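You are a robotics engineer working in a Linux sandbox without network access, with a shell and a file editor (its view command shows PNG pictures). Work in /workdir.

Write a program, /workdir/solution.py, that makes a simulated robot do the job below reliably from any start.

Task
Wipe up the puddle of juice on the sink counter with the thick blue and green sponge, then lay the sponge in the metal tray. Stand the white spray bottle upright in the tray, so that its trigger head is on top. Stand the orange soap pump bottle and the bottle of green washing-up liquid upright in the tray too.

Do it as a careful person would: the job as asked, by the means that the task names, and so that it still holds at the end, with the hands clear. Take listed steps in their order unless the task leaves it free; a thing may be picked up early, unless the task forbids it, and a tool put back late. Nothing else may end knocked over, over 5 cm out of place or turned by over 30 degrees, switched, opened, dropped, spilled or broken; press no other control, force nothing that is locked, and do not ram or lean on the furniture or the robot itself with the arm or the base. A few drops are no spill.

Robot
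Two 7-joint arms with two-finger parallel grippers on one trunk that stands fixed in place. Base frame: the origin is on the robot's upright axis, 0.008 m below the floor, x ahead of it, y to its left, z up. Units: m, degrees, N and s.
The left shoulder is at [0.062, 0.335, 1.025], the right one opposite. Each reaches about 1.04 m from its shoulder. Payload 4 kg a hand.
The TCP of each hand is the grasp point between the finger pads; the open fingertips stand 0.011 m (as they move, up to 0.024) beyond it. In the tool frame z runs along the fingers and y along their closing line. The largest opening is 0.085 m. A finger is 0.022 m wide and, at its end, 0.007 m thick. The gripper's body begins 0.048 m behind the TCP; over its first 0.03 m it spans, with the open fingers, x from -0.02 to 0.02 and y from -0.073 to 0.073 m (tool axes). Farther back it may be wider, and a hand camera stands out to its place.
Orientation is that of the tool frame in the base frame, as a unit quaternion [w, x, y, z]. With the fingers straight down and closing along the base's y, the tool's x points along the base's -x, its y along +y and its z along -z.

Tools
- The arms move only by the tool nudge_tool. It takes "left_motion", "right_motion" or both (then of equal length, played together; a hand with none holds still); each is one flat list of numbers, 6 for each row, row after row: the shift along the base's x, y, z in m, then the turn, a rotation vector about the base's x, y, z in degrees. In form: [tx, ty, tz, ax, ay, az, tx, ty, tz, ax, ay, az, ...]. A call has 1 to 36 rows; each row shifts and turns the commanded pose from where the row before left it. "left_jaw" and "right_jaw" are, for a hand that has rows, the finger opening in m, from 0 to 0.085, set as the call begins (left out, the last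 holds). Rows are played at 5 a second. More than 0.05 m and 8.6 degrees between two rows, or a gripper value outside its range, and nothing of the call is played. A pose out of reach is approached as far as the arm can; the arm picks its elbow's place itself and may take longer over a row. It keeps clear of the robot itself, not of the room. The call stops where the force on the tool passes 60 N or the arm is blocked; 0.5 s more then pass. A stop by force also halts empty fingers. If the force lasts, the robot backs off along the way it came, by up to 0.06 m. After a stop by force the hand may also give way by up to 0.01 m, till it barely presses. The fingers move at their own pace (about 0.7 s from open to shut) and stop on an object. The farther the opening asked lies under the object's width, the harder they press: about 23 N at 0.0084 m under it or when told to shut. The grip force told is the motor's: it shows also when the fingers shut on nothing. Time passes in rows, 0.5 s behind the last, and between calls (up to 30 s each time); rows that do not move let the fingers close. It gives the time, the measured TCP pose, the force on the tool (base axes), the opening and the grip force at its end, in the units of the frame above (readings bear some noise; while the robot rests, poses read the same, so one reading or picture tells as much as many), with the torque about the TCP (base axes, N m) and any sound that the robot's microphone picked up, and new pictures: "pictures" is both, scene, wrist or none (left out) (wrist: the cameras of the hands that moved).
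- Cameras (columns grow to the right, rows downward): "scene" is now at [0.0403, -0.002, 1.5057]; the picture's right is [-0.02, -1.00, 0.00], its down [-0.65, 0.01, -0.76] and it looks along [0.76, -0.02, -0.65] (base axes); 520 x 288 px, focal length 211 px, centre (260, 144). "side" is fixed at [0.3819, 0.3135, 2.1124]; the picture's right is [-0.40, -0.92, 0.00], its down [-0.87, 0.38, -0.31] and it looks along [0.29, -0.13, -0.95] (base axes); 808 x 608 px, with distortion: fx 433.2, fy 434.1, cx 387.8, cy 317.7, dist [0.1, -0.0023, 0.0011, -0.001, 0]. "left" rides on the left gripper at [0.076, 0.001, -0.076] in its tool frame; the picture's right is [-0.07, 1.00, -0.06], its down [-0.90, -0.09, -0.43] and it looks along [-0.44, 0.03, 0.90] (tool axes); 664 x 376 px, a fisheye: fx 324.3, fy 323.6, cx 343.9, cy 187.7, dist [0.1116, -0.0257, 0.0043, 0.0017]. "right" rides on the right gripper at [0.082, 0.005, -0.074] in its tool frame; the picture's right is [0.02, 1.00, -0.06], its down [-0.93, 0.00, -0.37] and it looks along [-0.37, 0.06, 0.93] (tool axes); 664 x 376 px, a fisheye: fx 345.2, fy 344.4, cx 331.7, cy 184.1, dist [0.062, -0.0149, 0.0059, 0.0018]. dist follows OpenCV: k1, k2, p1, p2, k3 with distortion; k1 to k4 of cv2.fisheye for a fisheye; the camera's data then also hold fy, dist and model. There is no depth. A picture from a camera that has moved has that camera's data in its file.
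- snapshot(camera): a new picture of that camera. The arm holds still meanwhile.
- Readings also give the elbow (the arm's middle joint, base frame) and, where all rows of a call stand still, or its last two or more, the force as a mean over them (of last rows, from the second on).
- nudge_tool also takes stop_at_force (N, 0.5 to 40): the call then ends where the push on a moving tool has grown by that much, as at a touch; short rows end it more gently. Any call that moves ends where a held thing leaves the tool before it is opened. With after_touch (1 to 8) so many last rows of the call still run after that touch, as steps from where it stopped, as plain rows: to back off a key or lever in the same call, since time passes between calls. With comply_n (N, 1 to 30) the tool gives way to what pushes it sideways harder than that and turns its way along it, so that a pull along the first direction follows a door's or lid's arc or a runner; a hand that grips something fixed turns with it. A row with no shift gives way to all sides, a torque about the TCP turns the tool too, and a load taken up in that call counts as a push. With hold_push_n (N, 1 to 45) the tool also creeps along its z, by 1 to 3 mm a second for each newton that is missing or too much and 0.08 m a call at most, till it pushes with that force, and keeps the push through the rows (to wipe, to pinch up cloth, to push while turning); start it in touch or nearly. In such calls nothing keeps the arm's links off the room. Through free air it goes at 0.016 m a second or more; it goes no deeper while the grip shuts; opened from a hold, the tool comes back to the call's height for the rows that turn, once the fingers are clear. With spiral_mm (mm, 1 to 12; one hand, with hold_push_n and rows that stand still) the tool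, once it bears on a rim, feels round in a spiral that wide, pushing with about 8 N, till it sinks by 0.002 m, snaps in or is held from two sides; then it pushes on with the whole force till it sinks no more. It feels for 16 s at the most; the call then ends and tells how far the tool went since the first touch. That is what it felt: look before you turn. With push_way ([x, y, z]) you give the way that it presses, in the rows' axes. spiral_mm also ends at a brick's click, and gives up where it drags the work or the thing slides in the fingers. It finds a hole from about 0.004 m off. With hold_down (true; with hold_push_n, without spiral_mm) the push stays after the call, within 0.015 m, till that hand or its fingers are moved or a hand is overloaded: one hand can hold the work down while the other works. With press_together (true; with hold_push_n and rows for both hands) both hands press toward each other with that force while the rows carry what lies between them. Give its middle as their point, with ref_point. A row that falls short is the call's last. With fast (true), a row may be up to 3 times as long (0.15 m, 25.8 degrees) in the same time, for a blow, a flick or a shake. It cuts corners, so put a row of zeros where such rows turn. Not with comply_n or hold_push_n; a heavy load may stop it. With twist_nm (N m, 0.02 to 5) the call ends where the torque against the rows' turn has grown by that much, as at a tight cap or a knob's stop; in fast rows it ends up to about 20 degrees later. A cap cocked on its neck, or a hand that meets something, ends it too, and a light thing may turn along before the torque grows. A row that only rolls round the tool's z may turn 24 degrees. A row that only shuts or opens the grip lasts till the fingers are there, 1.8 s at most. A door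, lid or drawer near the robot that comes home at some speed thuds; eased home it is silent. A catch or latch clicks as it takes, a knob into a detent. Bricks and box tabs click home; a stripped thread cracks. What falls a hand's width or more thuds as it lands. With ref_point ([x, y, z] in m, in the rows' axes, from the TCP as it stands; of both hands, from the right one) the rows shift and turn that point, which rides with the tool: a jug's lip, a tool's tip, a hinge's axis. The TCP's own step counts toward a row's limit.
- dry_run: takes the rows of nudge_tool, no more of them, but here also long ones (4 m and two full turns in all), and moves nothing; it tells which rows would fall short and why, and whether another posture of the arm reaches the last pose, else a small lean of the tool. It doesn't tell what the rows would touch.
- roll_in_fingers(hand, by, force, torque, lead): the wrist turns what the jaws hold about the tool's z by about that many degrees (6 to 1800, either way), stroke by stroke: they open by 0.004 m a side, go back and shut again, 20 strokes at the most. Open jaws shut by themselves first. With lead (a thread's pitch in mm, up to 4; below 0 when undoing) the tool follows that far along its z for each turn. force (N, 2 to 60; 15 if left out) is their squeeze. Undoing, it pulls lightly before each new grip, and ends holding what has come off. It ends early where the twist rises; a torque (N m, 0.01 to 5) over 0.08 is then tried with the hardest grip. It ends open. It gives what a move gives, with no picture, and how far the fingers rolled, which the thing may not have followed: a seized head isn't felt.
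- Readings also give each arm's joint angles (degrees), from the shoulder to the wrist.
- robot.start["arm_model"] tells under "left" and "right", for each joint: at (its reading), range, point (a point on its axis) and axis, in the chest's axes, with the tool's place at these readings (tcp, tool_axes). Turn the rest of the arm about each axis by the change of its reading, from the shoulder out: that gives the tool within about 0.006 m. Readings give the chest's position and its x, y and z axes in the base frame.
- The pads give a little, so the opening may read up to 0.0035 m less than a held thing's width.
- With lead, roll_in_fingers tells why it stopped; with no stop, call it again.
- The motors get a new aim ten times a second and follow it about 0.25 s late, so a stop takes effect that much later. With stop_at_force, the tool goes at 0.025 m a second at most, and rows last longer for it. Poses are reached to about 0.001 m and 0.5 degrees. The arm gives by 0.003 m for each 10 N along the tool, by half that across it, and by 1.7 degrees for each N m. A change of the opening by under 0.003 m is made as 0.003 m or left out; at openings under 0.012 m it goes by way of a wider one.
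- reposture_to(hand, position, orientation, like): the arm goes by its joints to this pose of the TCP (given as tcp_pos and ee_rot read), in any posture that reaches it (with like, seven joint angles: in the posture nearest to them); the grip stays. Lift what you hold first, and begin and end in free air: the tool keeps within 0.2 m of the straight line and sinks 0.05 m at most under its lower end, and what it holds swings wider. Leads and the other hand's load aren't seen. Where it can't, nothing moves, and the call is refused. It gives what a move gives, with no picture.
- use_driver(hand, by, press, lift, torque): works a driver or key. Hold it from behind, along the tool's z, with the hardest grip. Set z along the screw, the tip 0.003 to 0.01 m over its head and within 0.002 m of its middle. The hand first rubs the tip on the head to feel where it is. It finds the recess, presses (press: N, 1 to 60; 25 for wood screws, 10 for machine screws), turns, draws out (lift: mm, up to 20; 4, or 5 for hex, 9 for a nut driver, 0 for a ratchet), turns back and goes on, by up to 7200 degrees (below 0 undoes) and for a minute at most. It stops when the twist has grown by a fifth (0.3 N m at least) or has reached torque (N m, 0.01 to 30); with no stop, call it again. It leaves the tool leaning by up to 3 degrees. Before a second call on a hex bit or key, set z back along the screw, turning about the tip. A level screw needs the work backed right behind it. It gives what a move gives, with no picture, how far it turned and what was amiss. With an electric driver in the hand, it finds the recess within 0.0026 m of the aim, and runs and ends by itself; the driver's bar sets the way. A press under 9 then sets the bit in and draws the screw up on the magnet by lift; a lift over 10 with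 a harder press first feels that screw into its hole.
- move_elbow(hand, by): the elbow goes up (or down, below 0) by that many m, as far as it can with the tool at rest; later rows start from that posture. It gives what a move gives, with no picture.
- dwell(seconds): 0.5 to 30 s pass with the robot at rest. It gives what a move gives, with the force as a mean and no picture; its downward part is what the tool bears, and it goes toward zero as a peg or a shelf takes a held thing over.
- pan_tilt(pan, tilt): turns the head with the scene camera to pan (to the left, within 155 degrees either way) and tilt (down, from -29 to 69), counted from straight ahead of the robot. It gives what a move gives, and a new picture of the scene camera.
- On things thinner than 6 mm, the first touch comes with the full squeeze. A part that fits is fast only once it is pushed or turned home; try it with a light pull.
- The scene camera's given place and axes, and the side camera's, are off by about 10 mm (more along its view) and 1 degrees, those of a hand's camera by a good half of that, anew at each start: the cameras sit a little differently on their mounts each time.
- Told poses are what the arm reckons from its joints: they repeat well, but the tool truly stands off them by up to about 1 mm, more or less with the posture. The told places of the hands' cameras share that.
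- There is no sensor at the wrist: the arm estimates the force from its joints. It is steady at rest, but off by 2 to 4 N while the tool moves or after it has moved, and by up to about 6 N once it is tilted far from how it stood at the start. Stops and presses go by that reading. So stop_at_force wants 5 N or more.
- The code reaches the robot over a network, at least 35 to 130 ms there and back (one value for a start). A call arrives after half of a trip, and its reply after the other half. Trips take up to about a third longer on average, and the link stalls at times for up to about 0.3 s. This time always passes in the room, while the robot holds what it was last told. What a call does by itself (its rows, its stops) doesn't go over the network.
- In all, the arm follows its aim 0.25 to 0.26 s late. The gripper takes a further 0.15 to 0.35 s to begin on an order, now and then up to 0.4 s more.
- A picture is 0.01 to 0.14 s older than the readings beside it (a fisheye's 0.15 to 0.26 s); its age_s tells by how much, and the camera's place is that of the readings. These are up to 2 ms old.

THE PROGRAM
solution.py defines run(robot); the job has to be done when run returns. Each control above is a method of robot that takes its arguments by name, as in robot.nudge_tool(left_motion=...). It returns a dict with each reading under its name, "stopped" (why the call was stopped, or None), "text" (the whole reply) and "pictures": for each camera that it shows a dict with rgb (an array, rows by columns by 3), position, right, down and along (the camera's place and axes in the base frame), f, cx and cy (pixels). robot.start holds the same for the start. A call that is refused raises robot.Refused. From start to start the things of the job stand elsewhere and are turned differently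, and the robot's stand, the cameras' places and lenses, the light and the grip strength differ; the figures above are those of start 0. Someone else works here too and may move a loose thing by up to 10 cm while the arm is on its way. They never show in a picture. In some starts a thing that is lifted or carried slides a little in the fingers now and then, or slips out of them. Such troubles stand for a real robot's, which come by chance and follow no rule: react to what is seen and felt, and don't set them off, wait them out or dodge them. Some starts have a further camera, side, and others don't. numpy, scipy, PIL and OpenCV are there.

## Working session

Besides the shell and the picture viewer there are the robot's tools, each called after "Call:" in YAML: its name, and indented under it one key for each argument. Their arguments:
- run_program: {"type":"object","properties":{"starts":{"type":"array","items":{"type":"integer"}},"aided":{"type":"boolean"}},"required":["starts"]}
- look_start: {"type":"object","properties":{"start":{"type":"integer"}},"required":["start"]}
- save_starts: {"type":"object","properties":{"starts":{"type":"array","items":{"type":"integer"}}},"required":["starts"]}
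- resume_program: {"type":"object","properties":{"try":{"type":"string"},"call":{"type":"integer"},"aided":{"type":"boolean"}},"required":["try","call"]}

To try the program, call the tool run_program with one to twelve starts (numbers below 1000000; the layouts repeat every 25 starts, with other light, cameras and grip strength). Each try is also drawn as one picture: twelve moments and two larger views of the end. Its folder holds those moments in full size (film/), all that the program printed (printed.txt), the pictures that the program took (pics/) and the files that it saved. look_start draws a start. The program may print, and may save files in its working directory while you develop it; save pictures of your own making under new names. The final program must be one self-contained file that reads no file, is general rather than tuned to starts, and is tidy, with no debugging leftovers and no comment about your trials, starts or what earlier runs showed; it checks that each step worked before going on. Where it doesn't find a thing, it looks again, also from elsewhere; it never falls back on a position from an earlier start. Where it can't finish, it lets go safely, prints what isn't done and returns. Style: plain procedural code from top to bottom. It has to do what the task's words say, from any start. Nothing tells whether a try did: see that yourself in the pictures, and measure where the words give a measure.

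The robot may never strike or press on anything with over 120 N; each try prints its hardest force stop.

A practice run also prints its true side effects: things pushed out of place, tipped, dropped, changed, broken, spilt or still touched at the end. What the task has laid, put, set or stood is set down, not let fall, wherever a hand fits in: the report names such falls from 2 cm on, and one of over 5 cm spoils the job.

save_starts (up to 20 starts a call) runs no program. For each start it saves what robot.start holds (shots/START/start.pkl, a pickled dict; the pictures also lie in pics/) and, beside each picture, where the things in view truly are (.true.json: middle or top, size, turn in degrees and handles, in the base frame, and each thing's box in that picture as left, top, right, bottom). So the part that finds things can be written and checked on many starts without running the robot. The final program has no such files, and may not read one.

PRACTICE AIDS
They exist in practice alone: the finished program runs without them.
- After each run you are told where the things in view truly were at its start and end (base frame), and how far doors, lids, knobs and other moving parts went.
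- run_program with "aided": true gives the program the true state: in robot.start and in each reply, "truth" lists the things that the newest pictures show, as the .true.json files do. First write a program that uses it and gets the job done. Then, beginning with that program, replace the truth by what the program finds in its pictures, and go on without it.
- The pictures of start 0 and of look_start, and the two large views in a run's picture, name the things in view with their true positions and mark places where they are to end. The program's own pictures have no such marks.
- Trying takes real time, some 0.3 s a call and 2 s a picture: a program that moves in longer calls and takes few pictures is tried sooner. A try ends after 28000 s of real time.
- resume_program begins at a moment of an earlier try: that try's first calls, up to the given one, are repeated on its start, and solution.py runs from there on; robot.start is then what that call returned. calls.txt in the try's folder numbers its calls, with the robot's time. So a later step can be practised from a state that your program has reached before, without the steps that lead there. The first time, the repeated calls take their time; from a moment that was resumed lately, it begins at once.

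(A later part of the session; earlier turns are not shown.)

Call:
run_program:
  starts: [91,92,93,94,100,101,102,103,104,105,106,107]
  aided: true

```text
start 91: the program ran to its end; ended at 263 s after 204 calls; force stops 0; side effects: none; picture: runs/033_start91/film.png
truly, at the start (base frame, m): sponge middle [0.672, 0.561, 0.934]; baking tray middle [0.717, 0.083, 0.93], turned -49.0 degrees; spray bottle middle [0.833, -0.344, 1.052], turned -46.0 degrees; hand soap bottle middle [1.0, 0.045, 0.986], turned 3.0 degrees; washing-up liquid bottle middle [0.934, 0.381, 1.019], turned 154.0 degrees
truly, at the end (base frame, m): sponge middle [0.609, 0.11, 0.937]; baking tray middle [0.717, 0.083, 0.929], turned -49.0 degrees; spray bottle middle [0.724, -0.041, 1.056], turned -25.0 degrees; hand soap bottle middle [0.852, 0.037, 0.99], turned -20.0 degrees; washing-up liquid bottle middle [0.691, 0.208, 1.023], turned 132.0 degrees
truly, parts that move: hand soap pump slides from 0 (shut) to 12 (open) mm: -0 at the start, -0 to -0 on the way, -0 at the end; spray bottle trigger turns from 0 (shut) to 20 (open) degrees: -0 at the start, -0 to -0 on the way, -0 at the end; hanging paper towel turns from 0 (shut) to 50 (open) degrees: -0 at the start, -0 to -0 on the way, -0 at the end
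Done.

start 92: the program ran to its end; ended at 240 s after 208 calls; force stops 0; side effects: none; picture: runs/033_start92/film.png
truly, at the start (base frame, m): sponge middle [0.487, 0.543, 0.935]; baking tray middle [0.615, 0.153, 0.932], turned 4.0 degrees; spray bottle middle [0.717, -0.254, 1.054], turned -100.0 degrees; hand soap bottle middle [0.907, -0.07, 0.988], turned 145.0 degrees; washing-up liquid bottle middle [0.804, 0.394, 1.021], turned -93.0 degrees; spray bottle trigger middle [0.723, -0.218, 1.144], turned to -0.0 degrees (shut 0.0, open 20.0)
truly, at the end (base frame, m): sponge middle [0.508, 0.201, 0.94]; baking tray middle [0.615, 0.153, 0.932], turned 4.0 degrees; spray bottle middle [0.74, 0.106, 1.058], turned -99.0 degrees; hand soap bottle middle [0.5, 0.062, 0.993], turned 151.0 degrees; washing-up liquid bottle middle [0.719, 0.226, 1.025], turned -155.0 degrees
truly, parts that move: spray bottle trigger turns from 0 (shut) to 20 (open) degrees: -0 at the start, -0 to -0 on the way, -0 at the end; hanging paper towel turns from 0 (shut) to 50 (open) degrees: -0 at the start, -0 to -0 on the way, -0 at the end; hand soap pump slides from 0 (shut) to 12 (open) mm: -0 at the start, -0 to -0 on the way, -0 at the end
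Done.

start 93: the program ran to its end; ended at 252 s after 215 calls; force stops 0; side effects: none; picture: runs/033_start93/film.png
truly, at the start (base frame, m): sponge middle [0.349, 0.735, 0.937]; baking tray middle [0.534, 0.382, 0.933], turned 133.0 degrees; spray bottle middle [0.815, 0.014, 1.055], turned 21.0 degrees; hand soap bottle middle [0.522, 0.67, 0.989], turned 13.0 degrees; washing-up liquid bottle middle [0.642, 0.788, 1.022], turned -9.0 degrees; hand soap pump middle [0.52, 0.665, 1.085], slid to -0.0 (shut 0.0, open 0.012); spray bottle trigger middle [0.781, 0.001, 1.146], turned to -0.0 degrees (shut 0.0, open 20.0)
truly, at the end (base frame, m): sponge middle [0.412, 0.415, 0.941]; baking tray middle [0.534, 0.382, 0.933], turned 133.0 degrees; spray bottle middle [0.571, 0.242, 1.059], turned 26.0 degrees; hand soap bottle middle [0.684, 0.334, 0.994], turned -19.0 degrees; washing-up liquid bottle middle [0.507, 0.521, 1.026], turned -59.0 degrees; washing-up liquid cap middle [0.507, 0.521, 1.119], turned -59.0 degrees
truly, parts that move: hand soap pump slides from 0 (shut) to 12 (open) mm: -0 at the start, -0 to -0 on the way, -0 at the end; spray bottle trigger turns from 0 (shut) to 20 (open) degrees: -0 at the start, -0 to -0 on the way, -0 at the end; hanging paper towel turns from 0 (shut) to 50 (open) degrees: -0 at the start, -0 to -0 on the way, -0 at the end
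Done.

start 94: the program ran to its end; ended at 281 s after 220 calls; force stops 0; side effects: none; picture: runs/033_start94/film.png
truly, at the start (base frame, m): sponge middle [0.825, 0.433, 0.94]; baking tray middle [0.622, 0.131, 0.937], turned -10.0 degrees; spray bottle middle [0.47, -0.535, 1.059], turned -94.0 degrees; hand soap bottle middle [0.926, 0.213, 0.993], turned 4.0 degrees; washing-up liquid bottle middle [0.958, 0.322, 1.025], turned -18.0 degrees; spray bottle trigger middle [0.475, -0.498, 1.149], turned to -0.0 degrees (shut 0.0, open 20.0)
truly, at the end (base frame, m): sponge middle [0.52, 0.198, 0.945]; baking tray middle [0.622, 0.131, 0.937], turned -10.0 degrees; spray bottle middle [0.521, 0.066, 1.063], turned 2.0 degrees; hand soap bottle middle [0.735, 0.019, 0.997], turned -56.0 degrees; washing-up liquid bottle middle [0.745, 0.181, 1.029], turned -38.0 degrees; spray bottle trigger middle [0.485, 0.065, 1.154], turned to -0.0 degrees (shut 0.0, open 20.0)
truly, parts that move: spray bottle trigger turns from 0 (shut) to 20 (open) degrees: -0 at the start, -0 to -0 on the way, -0 at the end; hand soap pump slides from 0 (shut) to 12 (open) mm: -0 at the start, -0 to -0 on the way, -0 at the end
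Done.

start 100: the program ran to its end; ended at 451 s after 318 calls; force stops 0; side effects: none; picture: runs/033_start100/film.png
truly, at the start (base frame, m): sponge middle [0.519, 0.515, 0.944]; baking tray middle [0.66, -0.072, 0.94], turned -138.0 degrees; spray bottle middle [0.71, -0.466, 1.062], turned -96.0 degrees; hand soap bottle middle [0.942, 0.123, 0.997], turned 60.0 degrees; washing-up liquid bottle middle [0.966, 0.368, 1.029], turned -132.0 degrees
truly, at the end (base frame, m): sponge middle [0.551, -0.101, 0.948]; baking tray middle [0.66, -0.072, 0.94], turned -138.0 degrees; spray bottle middle [0.768, -0.034, 1.066], turned -79.0 degrees; hand soap bottle middle [0.614, -0.209, 1.001], turned 102.0 degrees; washing-up liquid bottle middle [0.687, 0.052, 1.033], turned -136.0 degrees
truly, parts that move: spray bottle trigger turns from 0 (shut) to 20 (open) degrees: -0 at the start, -0 to -0 on the way, -0 at the end; hand soap pump slides from 0 (shut) to 12 (open) mm: -0 at the start, -0 to -0 on the way, -0 at the end; hanging paper towel turns from 0 (shut) to 50 (open) degrees: -0 at the start, -0 to -0 on the way, -0 at the end
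Trouble: the soap bottle has slid in the fingers
Trouble: the soap bottle has slid in the fingers
Done.

start 101: the program ran to its end; ended at 284 s after 219 calls; force stops 0; side effects: none; picture: runs/033_start101/film.png
truly, at the start (base frame, m): sponge middle [0.74, 0.041, 0.929]; baking tray middle [0.494, -0.377, 0.924], turned 128.0 degrees; spray bottle middle [0.231, -0.588, 1.046], turned -8.0 degrees; hand soap bottle middle [0.81, -0.473, 0.981], turned 99.0 degrees; washing-up liquid bottle middle [0.824, -0.612, 1.013], turned -90.0 degrees; spray bottle trigger middle [0.194, -0.583, 1.137], turned to -0.0 degrees (shut 0.0, open 20.0)
truly, at the end (base frame, m): sponge middle [0.466, -0.28, 0.932]; baking tray middle [0.494, -0.377, 0.924], turned 128.0 degrees; spray bottle middle [0.504, -0.493, 1.051], turned -7.0 degrees; hand soap bottle middle [0.372, -0.337, 0.985], turned 78.0 degrees; washing-up liquid bottle middle [0.602, -0.419, 1.017], turned -97.0 degrees; spray bottle trigger middle [0.468, -0.489, 1.141], turned to -0.0 degrees (shut 0.0, open 20.0)
truly, parts that move: spray bottle trigger turns from 0 (shut) to 20 (open) degrees: -0 at the start, -0 to -0 on the way, -0 at the end; hand soap pump slides from 0 (shut) to 12 (open) mm: -0 at the start, -0 to -0 on the way, -0 at the end; hanging paper towel turns from 0 (shut) to 50 (open) degrees: -0 at the start, -0 to -0 on the way, -0 at the end
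Done.

start 102: the program ran to its end; ended at 279 s after 213 calls; force stops 0; side effects: none; picture: runs/033_start102/film.png
truly, at the start (base frame, m): sponge middle [0.577, 0.483, 0.942]; baking tray middle [0.667, 0.1, 0.937], turned 178.0 degrees; spray bottle middle [0.508, -0.326, 1.06], turned -62.0 degrees; hand soap bottle middle [0.923, -0.185, 0.994], turned -112.0 degrees; washing-up liquid bottle middle [0.963, 0.101, 1.027], turned -149.0 degrees; spray bottle trigger middle [0.491, -0.293, 1.151], turned to -0.0 degrees (shut 0.0, open 20.0)
truly, at the end (base frame, m): sponge middle [0.566, 0.148, 0.945]; baking tray middle [0.667, 0.1, 0.937], turned 178.0 degrees; spray bottle middle [0.56, 0.029, 1.064], turned -16.0 degrees; hand soap bottle middle [0.785, 0.026, 0.998], turned -98.0 degrees; washing-up liquid bottle middle [0.772, 0.152, 1.031], turned -165.0 degrees
truly, parts that move: spray bottle trigger turns from 0 (shut) to 20 (open) degrees: -0 at the start, -0 to -0 on the way, -0 at the end; hand soap pump slides from 0 (shut) to 12 (open) mm: -0 at the start, -0 to -0 on the way, -0 at the end; hanging paper towel turns from 0 (shut) to 50 (open) degrees: -0 at the start, -0 to -0 on the way, -0 at the end
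Done.

start 103: the program ran to its end; ended at 274 s after 230 calls; force stops 0; side effects: none; picture: runs/033_start103/film.png
truly, at the start (base frame, m): sponge middle [0.519, 0.536, 0.944]; baking tray middle [0.61, -0.058, 0.941], turned 134.0 degrees; spray bottle middle [0.614, -0.513, 1.062], turned 130.0 degrees; hand soap bottle middle [0.941, 0.174, 0.996], turned -52.0 degrees; washing-up liquid bottle middle [0.747, 0.343, 1.029], turned -109.0 degrees
truly, at the end (base frame, m): sponge middle [0.473, -0.02, 0.949]; baking tray middle [0.61, -0.058, 0.941], turned 134.0 degrees; spray bottle middle [0.636, -0.202, 1.067], turned 163.0 degrees; hand soap bottle middle [0.767, -0.097, 1.001], turned -77.0 degrees; washing-up liquid bottle middle [0.56, 0.089, 1.034], turned -124.0 degrees
truly, parts that move: spray bottle trigger turns from 0 (shut) to 20 (open) degrees: -0 at the start, -0 to -0 on the way, -0 at the end; hand soap pump slides from 0 (shut) to 12 (open) mm: -0 at the start, -0 to -0 on the way, -0 at the end; hanging paper towel turns from 0 (shut) to 50 (open) degrees: -0 at the start, -0 to -0 on the way, -0 at the end
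Done.

start 104: the program ran to its end; ended at 295 s after 244 calls; force stops 0; side effects: none; picture: runs/033_start104/film.png
truly, at the start (base frame, m): sponge middle [0.768, 0.444, 0.935]; baking tray middle [0.598, 0.031, 0.931], turned 96.0 degrees; spray bottle middle [0.606, -0.343, 1.053], turned -28.0 degrees; hand soap bottle middle [0.791, 0.171, 0.987], turned 103.0 degrees; washing-up liquid bottle middle [0.912, 0.167, 1.02], turned 86.0 degrees; spray bottle trigger middle [0.573, -0.326, 1.143], turned to -0.0 degrees (shut 0.0, open 20.0)
truly, at the end (base frame, m): sponge middle [0.531, 0.123, 0.939]; baking tray middle [0.598, 0.031, 0.931], turned 96.0 degrees; spray bottle middle [0.556, -0.098, 1.058], turned -12.0 degrees; hand soap bottle middle [0.679, -0.069, 0.991], turned 34.0 degrees; washing-up liquid bottle middle [0.646, 0.156, 1.024], turned 37.0 degrees
truly, parts that move: spray bottle trigger turns from 0 (shut) to 20 (open) degrees: -0 at the start, -0 to -0 on the way, -0 at the end; hand soap pump slides from 0 (shut) to 12 (open) mm: -0 at the start, -0 to -0 on the way, -0 at the end; hanging paper towel turns from 0 (shut) to 50 (open) degrees: -0 at the start, -0 to -0 on the way, -0 at the end
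Trouble: the spray bottle has slid in the fingers
Done.

start 105: the program ran to its end; ended at 280 s after 212 calls; force stops 0; side effects: none; picture: runs/033_start105/film.png
truly, at the start (base frame, m): sponge middle [0.627, 0.445, 0.929]; baking tray middle [0.691, -0.042, 0.926], turned -152.0 degrees; spray bottle middle [0.73, -0.549, 1.047], turned 166.0 degrees; hand soap bottle middle [0.986, 0.096, 0.981], turned 170.0 degrees; washing-up liquid bottle middle [0.814, 0.367, 1.014], turned -92.0 degrees
truly, at the end (base frame, m): sponge middle [0.552, -0.051, 0.934]; baking tray middle [0.691, -0.042, 0.926], turned -152.0 degrees; spray bottle middle [0.62, -0.169, 1.052], turned 177.0 degrees; hand soap bottle middle [0.847, -0.06, 0.986], turned 171.0 degrees; washing-up liquid bottle middle [0.76, 0.09, 1.019], turned -94.0 degrees
truly, parts that move: hand soap pump slides from 0 (shut) to 12 (open) mm: -0 at the start, -0 to -0 on the way, -0 at the end; spray bottle trigger turns from 0 (shut) to 20 (open) degrees: -0 at the start, -0 to -0 on the way, -0 at the end; hanging paper towel turns from 0 (shut) to 50 (open) degrees: -0 at the start, -0 to -0 on the way, -0 at the end
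Done.

start 106: the program ran to its end; ended at 296 s after 228 calls; force stops 0; side effects: none; picture: runs/033_start106/film.png
truly, at the start (base frame, m): sponge middle [0.581, 0.293, 0.935]; baking tray middle [0.625, -0.213, 0.931], turned 146.0 degrees; spray bottle middle [0.486, -0.85, 1.054], turned 30.0 degrees; hand soap bottle middle [0.879, -0.391, 0.988], turned -3.0 degrees; washing-up liquid bottle middle [0.963, -0.061, 1.021], turned -18.0 degrees
truly, at the end (base frame, m): sponge middle [0.522, -0.209, 0.94]; baking tray middle [0.625, -0.213, 0.931], turned 146.0 degrees; spray bottle middle [0.672, -0.321, 1.058], turned 100.0 degrees; hand soap bottle middle [0.751, -0.222, 0.992], turned -8.0 degrees; washing-up liquid bottle middle [0.578, -0.095, 1.025], turned -48.0 degrees
truly, parts that move: spray bottle trigger turns from 0 (shut) to 20 (open) degrees: -0 at the start, -0 to -0 on the way, -0 at the end; hand soap pump slides from 0 (shut) to 12 (open) mm: -0 at the start, -0 to -0 on the way, -0 at the end; hanging paper towel turns from 0 (shut) to 50 (open) degrees: -0 at the start, -0 to -0 on the way, -0 at the end
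Done.

start 107: the program ran to its end; ended at 359 s after 248 calls; force stops 0; side effects: none; picture: runs/033_start107/film.png
truly, at the start (base frame, m): sponge middle [0.524, 0.368, 0.929]; baking tray middle [0.647, -0.087, 0.925], turned 55.0 degrees; spray bottle middle [0.675, -0.419, 1.047], turned -69.0 degrees; hand soap bottle middle [0.985, -0.147, 0.981], turned 88.0 degrees; washing-up liquid bottle middle [0.952, 0.301, 1.014], turned 158.0 degrees; spray bottle trigger middle [0.662, -0.385, 1.137], turned to -0.0 degrees (shut 0.0, open 20.0)
truly, at the end (base frame, m): sponge middle [0.543, -0.139, 0.933]; baking tray middle [0.647, -0.087, 0.925], turned 55.0 degrees; spray bottle middle [0.647, -0.216, 1.051], turned 55.0 degrees; hand soap bottle middle [0.777, -0.025, 0.985], turned 96.0 degrees; washing-up liquid bottle middle [0.657, 0.044, 1.018], turned 165.0 degrees
truly, parts that move: spray bottle trigger turns from 0 (shut) to 20 (open) degrees: -0 at the start, -0 to -0 on the way, -0 at the end; hanging paper towel turns from 0 (shut) to 50 (open) degrees: -0 at the start, -0 to -0 on the way, -0 at the end; hand soap pump slides from 0 (shut) to 12 (open) mm: -0 at the start, -0 to -0 on the way, -0 at the end
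Trouble: the soap bottle has slid in the fingers
Done.
```

```bash
cd /workdir && ls && wc -l src/*.py && cat build.sh && diff -r src src_v5 && echo same
```

```text
_all.py
brief.sh
build.sh
cal.pkl
camlib.py
debug_tail.py
dev.py
drop_tail.py
exp_head.py
fn.sh
kin.py
lk.py
lying.pkl
mont.py
par.sh
pics
rect.py
resume2_tail.py
resume_tail.py
runs
shots
solution.py
src
src_v1
src_v2
src_v3
src_v4
src_v5
start0
t1.py
t10.py
t11.py
t12.py
t13.py
t14.py
t15.py
t16.py
t17.py
t2.py
t20.py
t21.py
t22.py
t23.py
t24.py
t25.py
t26.py
t27.py
t28.py
t29.py
t3.py
t30.py
t31.py
t32.py
t33.py
t34.py
t35.py
t36.py
t37.py
t38.py
t39.py
t4.py
t40.py
t41.py
t42.py
t43.py
t44.py
t45.py
t46.py
t47.py
t48.py
t49.py
t5.py
t50.py
t51.py
t52.py
t53.py
t54.py
t55.py
t56.py
t6.py
t7.py
t8.py
t9.py
v
variants.py
worlds.pkl
  131 src/10_geometry.py
   80 src/15_shapes.py
   55 src/20_robot.py
  187 src/30_camera.py
   44 src/35_counter.py
  220 src/40_things.py
   74 src/45_puddle.py
  142 src/50_room.py
  212 src/55_plan.py
  133 src/60_act.py
  303 src/70_job.py
 1581 total
cd /workdir; cat src/[0-9]*.py > solution.py; [ "$1" = final ] || cat debug_tail.py >> solution.py; python3 -c "import solution" && wc -l solution.py
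same
```

```bash
cd /workdir && cat src/10_geometry.py src/15_shapes.py src/20_robot.py
```

```text
"""Wipes up the puddle with the sponge and puts the sponge and three bottles into the tray.

The things are found by fitting simple solid models to the colours in the pictures. Every
move is planned against those models, and every step is checked by sight or touch.
Poses are 4 x 4 matrices in the base frame; lengths are in metres, angles in degrees.
"""
from types import SimpleNamespace

import cv2
import numpy as np
from scipy import ndimage
from scipy.spatial import cKDTree
from scipy.spatial.transform import Rotation

HANDS = ("left", "right")
SIDE = {"left": 1, "right": -1}
SPONGE, TRAY, TOWEL = "sponge", "tray", "paper towel"
SPRAY, SOAP, LIQUID = "spray bottle", "soap bottle", "washing-up liquid"
BOTTLES = (SPRAY, SOAP, LIQUID)
UP = np.array([0.0, 0.0, 1.0])
OPEN = 0.085                    # widest opening of the fingers
RIM, TRAY_FLOOR = 0.025, 0.004  # heights of the tray above the counter
LIFT = 0.046                    # height above the counter at which things are carried
SPONGE_SQUEEZE = 0.044          # opening with which the soft sponge is held
HOVER = 0.1                     # distance from which the hand looks at a thing before it closes in
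ROOM = 0.05                     # clearance beyond which more is of no use
HOPELESS = 25                   # cost from which on a plan is given up
ATTEMPTS = 9                    # how often a thing is tried at the most
PASSES = 3                      # how often the puddle is wiped at the most
TRAY_CORNERS = ((1, 1), (1, -1), (-1, 1), (-1, -1))


# ---------------------------------------------------------------- geometry

def pose(position=(0, 0, 0), axes=np.eye(3)):
    """One pose or a stack of poses from positions and rotation matrices."""
    position, axes = np.asarray(position, float), np.asarray(axes, float)
    result = np.zeros(np.broadcast_shapes(position.shape[:-1], axes.shape[:-2]) + (4, 4))
    result[..., :3, :3], result[..., :3, 3], result[..., 3, 3] = axes, position, 1
    return result


def turn(vector):
    return Rotation.from_rotvec(vector, degrees=True).as_matrix()


def turn_about_z(angle):
    return turn(np.multiply.outer(angle, UP))


def turn_between(first, second):
    """The rotation vector that turns the first pose into the second."""
    return Rotation.from_matrix(second[..., :3, :3] @ first[:3, :3].T).as_rotvec(degrees=True)


def transform(poses, points):
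    return np.asarray(points) @ np.swapaxes(poses[..., :3, :3], -1, -2) + poses[..., None, :3, 3]


def shifted(poses, shift):
    return pose(poses[..., :3, 3] + shift, poses[..., :3, :3])


def blend(first, second, shares):
    """Poses on the straight way from one pose to another."""
    shares = np.asarray(shares, float)[:, None]
    return pose(first[:3, 3] + shares * (second[:3, 3] - first[:3, 3]),
                turn(shares * turn_between(first, second)) @ first[:3, :3])


def steps(path, shift=0.04, spin=8):
    """Poses along a path, no more than this shift and turn apart."""
    result = [[path[0]]]
    for first, second in zip(path, path[1:]):
        count = int(np.ceil(max(length((second - first)[:3, 3]) / shift, length(turn_between(first, second)) / spin)))
        if count:
            result.append(blend(first, second, np.arange(1, count + 1) / count))
    return np.concatenate(result)


def backed(poses, distance):
    """Tool poses drawn back along the fingers."""
    return poses @ pose(-distance * UP)


def heading_of(vector):
    return np.degrees(np.arctan2(vector[..., 1], vector[..., 0]))


def direction(heading):
    return turn_about_z(heading)[..., 0]


def length(vectors):
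    return np.linalg.norm(vectors, axis=-1)


def tilt_of(thing_pose):
    return np.degrees(np.arccos(np.clip(thing_pose[2, 2], -1, 1)))


def tool_axes(heading, pitch):
    """Fingers along a heading and pitched down, closing level, with the camera on top."""
    level = np.array([[0, 0, 1], [0, -1, 0], [1, 0, 0]], float)
    return turn_about_z(heading) @ turn(np.multiply.outer(pitch, [0, 1, 0])) @ level


def grid(*axes):
    return np.stack(np.meshgrid(*axes, indexing="ij"), -1).reshape(-1, len(axes)).astype(float)


def climb(score, start, strides, rounds):
    """Pattern search for a maximum; the strides are halved in each round."""
    best = np.array(start, float)
    top = score(best)
    for halvings in range(rounds):
        for _ in range(12):
            before = best
            for move in np.diag(strides) / 2 ** halvings:
                for trial in (best + move, best - move):
                    value = score(trial)
                    if value > top:
                        best, top = trial, value
                        break
            if best is before:
                break
            value = score(2 * best - before)
            if value > top:
                best, top = 2 * best - before, value
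    return best, top


# ---------------------------------------------------------------- shapes of the things
# A shape is a list of convex parts (colour, corner points). Its origin is the middle of its
# foot, z points to its top and x lies along its broad side.

def ovals(*rings):
    """Points of a solid with oval sections, each given as height, half width and half depth."""
    around = direction(np.arange(0, 360, 22.5))
    return np.concatenate([around * (wide, deep, 0) + UP * height for height, wide, deep in rings])


def cylinder(low, high, radius):
    return ovals((low, radius, radius), (high, radius, radius))


def slab(half_depth, *outline):
    return np.array([(x, y, z) for x, z in outline for y in (-half_depth, half_depth)])


def block(half_length, half_width, low, high, rounding):
    around = direction(np.arange(15, 360, 30))
    outline = np.sign(around) * (half_length - rounding, half_width - rounding, 0) + around * rounding
    return np.r_[outline + UP * low, outline + UP * high]


def tray_shape(size):
    return [("clear", block(size / 2, size * 0.361, 0, 0.02, 0.005)),
            ("grey", block(size / 2, size * 0.361, RIM - 0.001, RIM, 0.005))]


SHAPES = {
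    TRAY: tray_shape(0.36),
    TOWEL: [("white", cylinder(0.02, 0.28, 0.046)),
            ("white", slab(0.008, (0, 0.28), (0.075, 0.28), (0.16, 0.125), (0.03, 0.1))),
            ("white", slab(0.008, (0.16, 0.125), (0.215, 0.02), (0.205, 0.005), (0.03, 0.1))),
            ("clear", cylinder(0, 0.02, 0.08)),
            ("clear", cylinder(0.28, 0.312, 0.012))],
    SPONGE: [("foam", block(0.045, 0.03, 0, 0.023, 0.005)),
             ("green", block(0.045, 0.03, 0.024, 0.032, 0.005))],
    SPRAY: [("label", ovals((0, 0.048, 0.026), (0.008, 0.0515, 0.029), (0.1, 0.052, 0.029))),
            ("white", ovals((0.1, 0.052, 0.029), (0.115, 0.049, 0.028), (0.13, 0.042, 0.025),
                            (0.183, 0.0138, 0.0138))),
            ("white", cylinder(0.183, 0.208, 0.0135)),
            ("teal", cylinder(0.208, 0.227, 0.016)),
            ("teal", cylinder(0.227, 0.24, 0.0105)),
            ("teal", slab(0.0075, (0.031, 0.244), (0.039, 0.246), (0.045, 0.222), (0.038, 0.222))),
            ("teal", slab(0.0075, (0.045, 0.222), (0.038, 0.222), (0.036, 0.203), (0.042, 0.203))),
            ("teal", slab(0.008, (0.045, 0.252), (0.058, 0.252), (0.058, 0.268), (0.045, 0.268))),
            ("white", slab(0.012, (0.045, 0.248), (0.045, 0.27), (-0.022, 0.268), (-0.032, 0.258),
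                           (-0.02, 0.238), (0.015, 0.24))),
            ("white", slab(0.012, (-0.032, 0.258), (-0.04, 0.233), (-0.035, 0.227), (-0.02, 0.238)))],
    SOAP: [("orange", ovals((0, 0.026, 0.017), (0.008, 0.0305, 0.0205), (0.058, 0.033, 0.0225),
                            (0.102, 0.0245, 0.018), (0.12, 0.013, 0.013))),
           ("orange", cylinder(0.12, 0.138, 0.013)),
           ("clear", cylinder(0.138, 0.162, 0.004)),
           ("orange", cylinder(0.162, 0.172, 0.012)),
           ("orange", slab(0.0035, (0, 0.164), (0.038, 0.164), (0.038, 0.171), (0, 0.171)) @ turn_about_z(127))],
    LIQUID: [("glossy green", ovals((0, 0.04, 0.023), (0.01, 0.042, 0.0248), (0.099, 0.042, 0.0248))),
             ("green", ovals((0.099, 0.042, 0.0248))),
             ("plastic", ovals((0.099, 0.044, 0.0265), (0.12, 0.044, 0.0265), (0.135, 0.04, 0.024),
                               (0.176, 0.0135, 0.0135))),
             ("cap", cylinder(0.176, 0.203, 0.015))],
}


def corners(shape):
    return np.concatenate([points for _, points in shape])


def filled(shape, spacing=0.013):
    """Points that fill a shape."""
    shares = np.linspace(0, 1, 15)[:, None, None, None]
    points = np.concatenate([(part + shares * (part[:, None] - part)).reshape(-1, 3) for _, part in shape])
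    return points[np.unique(np.round(points / spacing) @ [1, 1e3, 1e6], return_index=True)[1]]


BULK = {name: filled(shape) for name, shape in SHAPES.items() if name != TRAY}
BOXES = {name: np.array([(part.min(0), part.max(0)) for _, part in shape]) for name, shape in SHAPES.items()}
WEIGHT = {SPONGE: 0.3, SPRAY: 8.0, SOAP: 2.7, LIQUID: 3.5}  # newtons


# ---------------------------------------------------------------- the robot's body

def tool_pose(reading, hand):
    w, x, y, z = reading[hand + "_ee_rot"]
    return pose(reading[hand + "_tcp_pos"], Rotation.from_quat([x, y, z, w]).as_matrix())


def joint_angles(reading, hand):
    return np.array(reading[hand + "_joint angles"])


def arm_from_model(start, hand):
    model, chest = start["arm_model"][hand], np.array(start["chest position"])
    arm = SimpleNamespace(at=np.array(model["at"]), limits=np.array(model["range"]),
                          points=chest + model["point"], axes=np.array(model["axis"]),
                          tool=pose(chest + model["tcp"], np.transpose(model["tool_axes"])))
    tool, points, axes = forward(arm, np.zeros(7))
    arm.shoulder = np.array([*points[0, :2], points[1, 2]])
    arm.upper, arm.fore, arm.hand = np.diff([*points[1::2, 2], tool[2, 3]])
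    arm.signs = np.sign(axes.sum(1))
    return arm


def forward(arm, joints):
    """The tool pose, and a point and the axis of each joint."""
    chain, points, axes = np.eye(4), [], []
    for point, axis, spin in zip(arm.points, arm.axes, turn(arm.axes * (joints - arm.at)[:, None])):
        points.append(chain[:3, :3] @ point + chain[:3, 3])
        axes.append(chain[:3, :3] @ axis)
        chain = chain @ pose(point - spin @ point, spin)
    return chain @ arm.tool, np.array(points), np.array(axes)


def fingertip(opening):
    """How far the fingertips stand beyond the TCP; the fingers swing on links."""
    return 0.057 * np.sqrt(1 - (opening / 0.114 - 0.094) ** 2) - 0.0323


def hand_boxes(opening):
    """The hand as boxes (lowest and highest corner) in the tool frame; the pads come first."""
    half, tip = opening / 2, fingertip(opening)
    finger = [[(-0.011, half, tip - 0.0375), (0.011, half + 0.0075, tip)],
              [(-0.008, half, tip - 0.04), (0.008, half + 0.014, tip - 0.01)],
              [(-0.0195, half, tip - 0.055), (0.0195, half + 0.014, tip - 0.038)],
              [(-0.014, half + 0.01, -0.08), (0.014, half + 0.032, tip - 0.044)]]
    boxes = [np.sort(np.array(box) * (1, side, 1), 0) for box in finger for side in (1, -1)]
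    boxes += [[(-0.02, -0.05, -0.08), (0.02, 0.05, -0.048)],
              [(-0.02, -0.07, -0.11), (0.02, 0.07, -0.056)],
              [(-0.038, -0.043, -0.15), (0.038, 0.043, -0.072)],
              [(0.03, -0.025, -0.115), (0.105, 0.025, -0.062)],
              [(0.03, -0.05, -0.175), (0.085, 0.05, -0.135)],
              [(-0.044, -0.044, -0.35), (0.044, 0.044, -0.14)]]
    return np.array(boxes)
```

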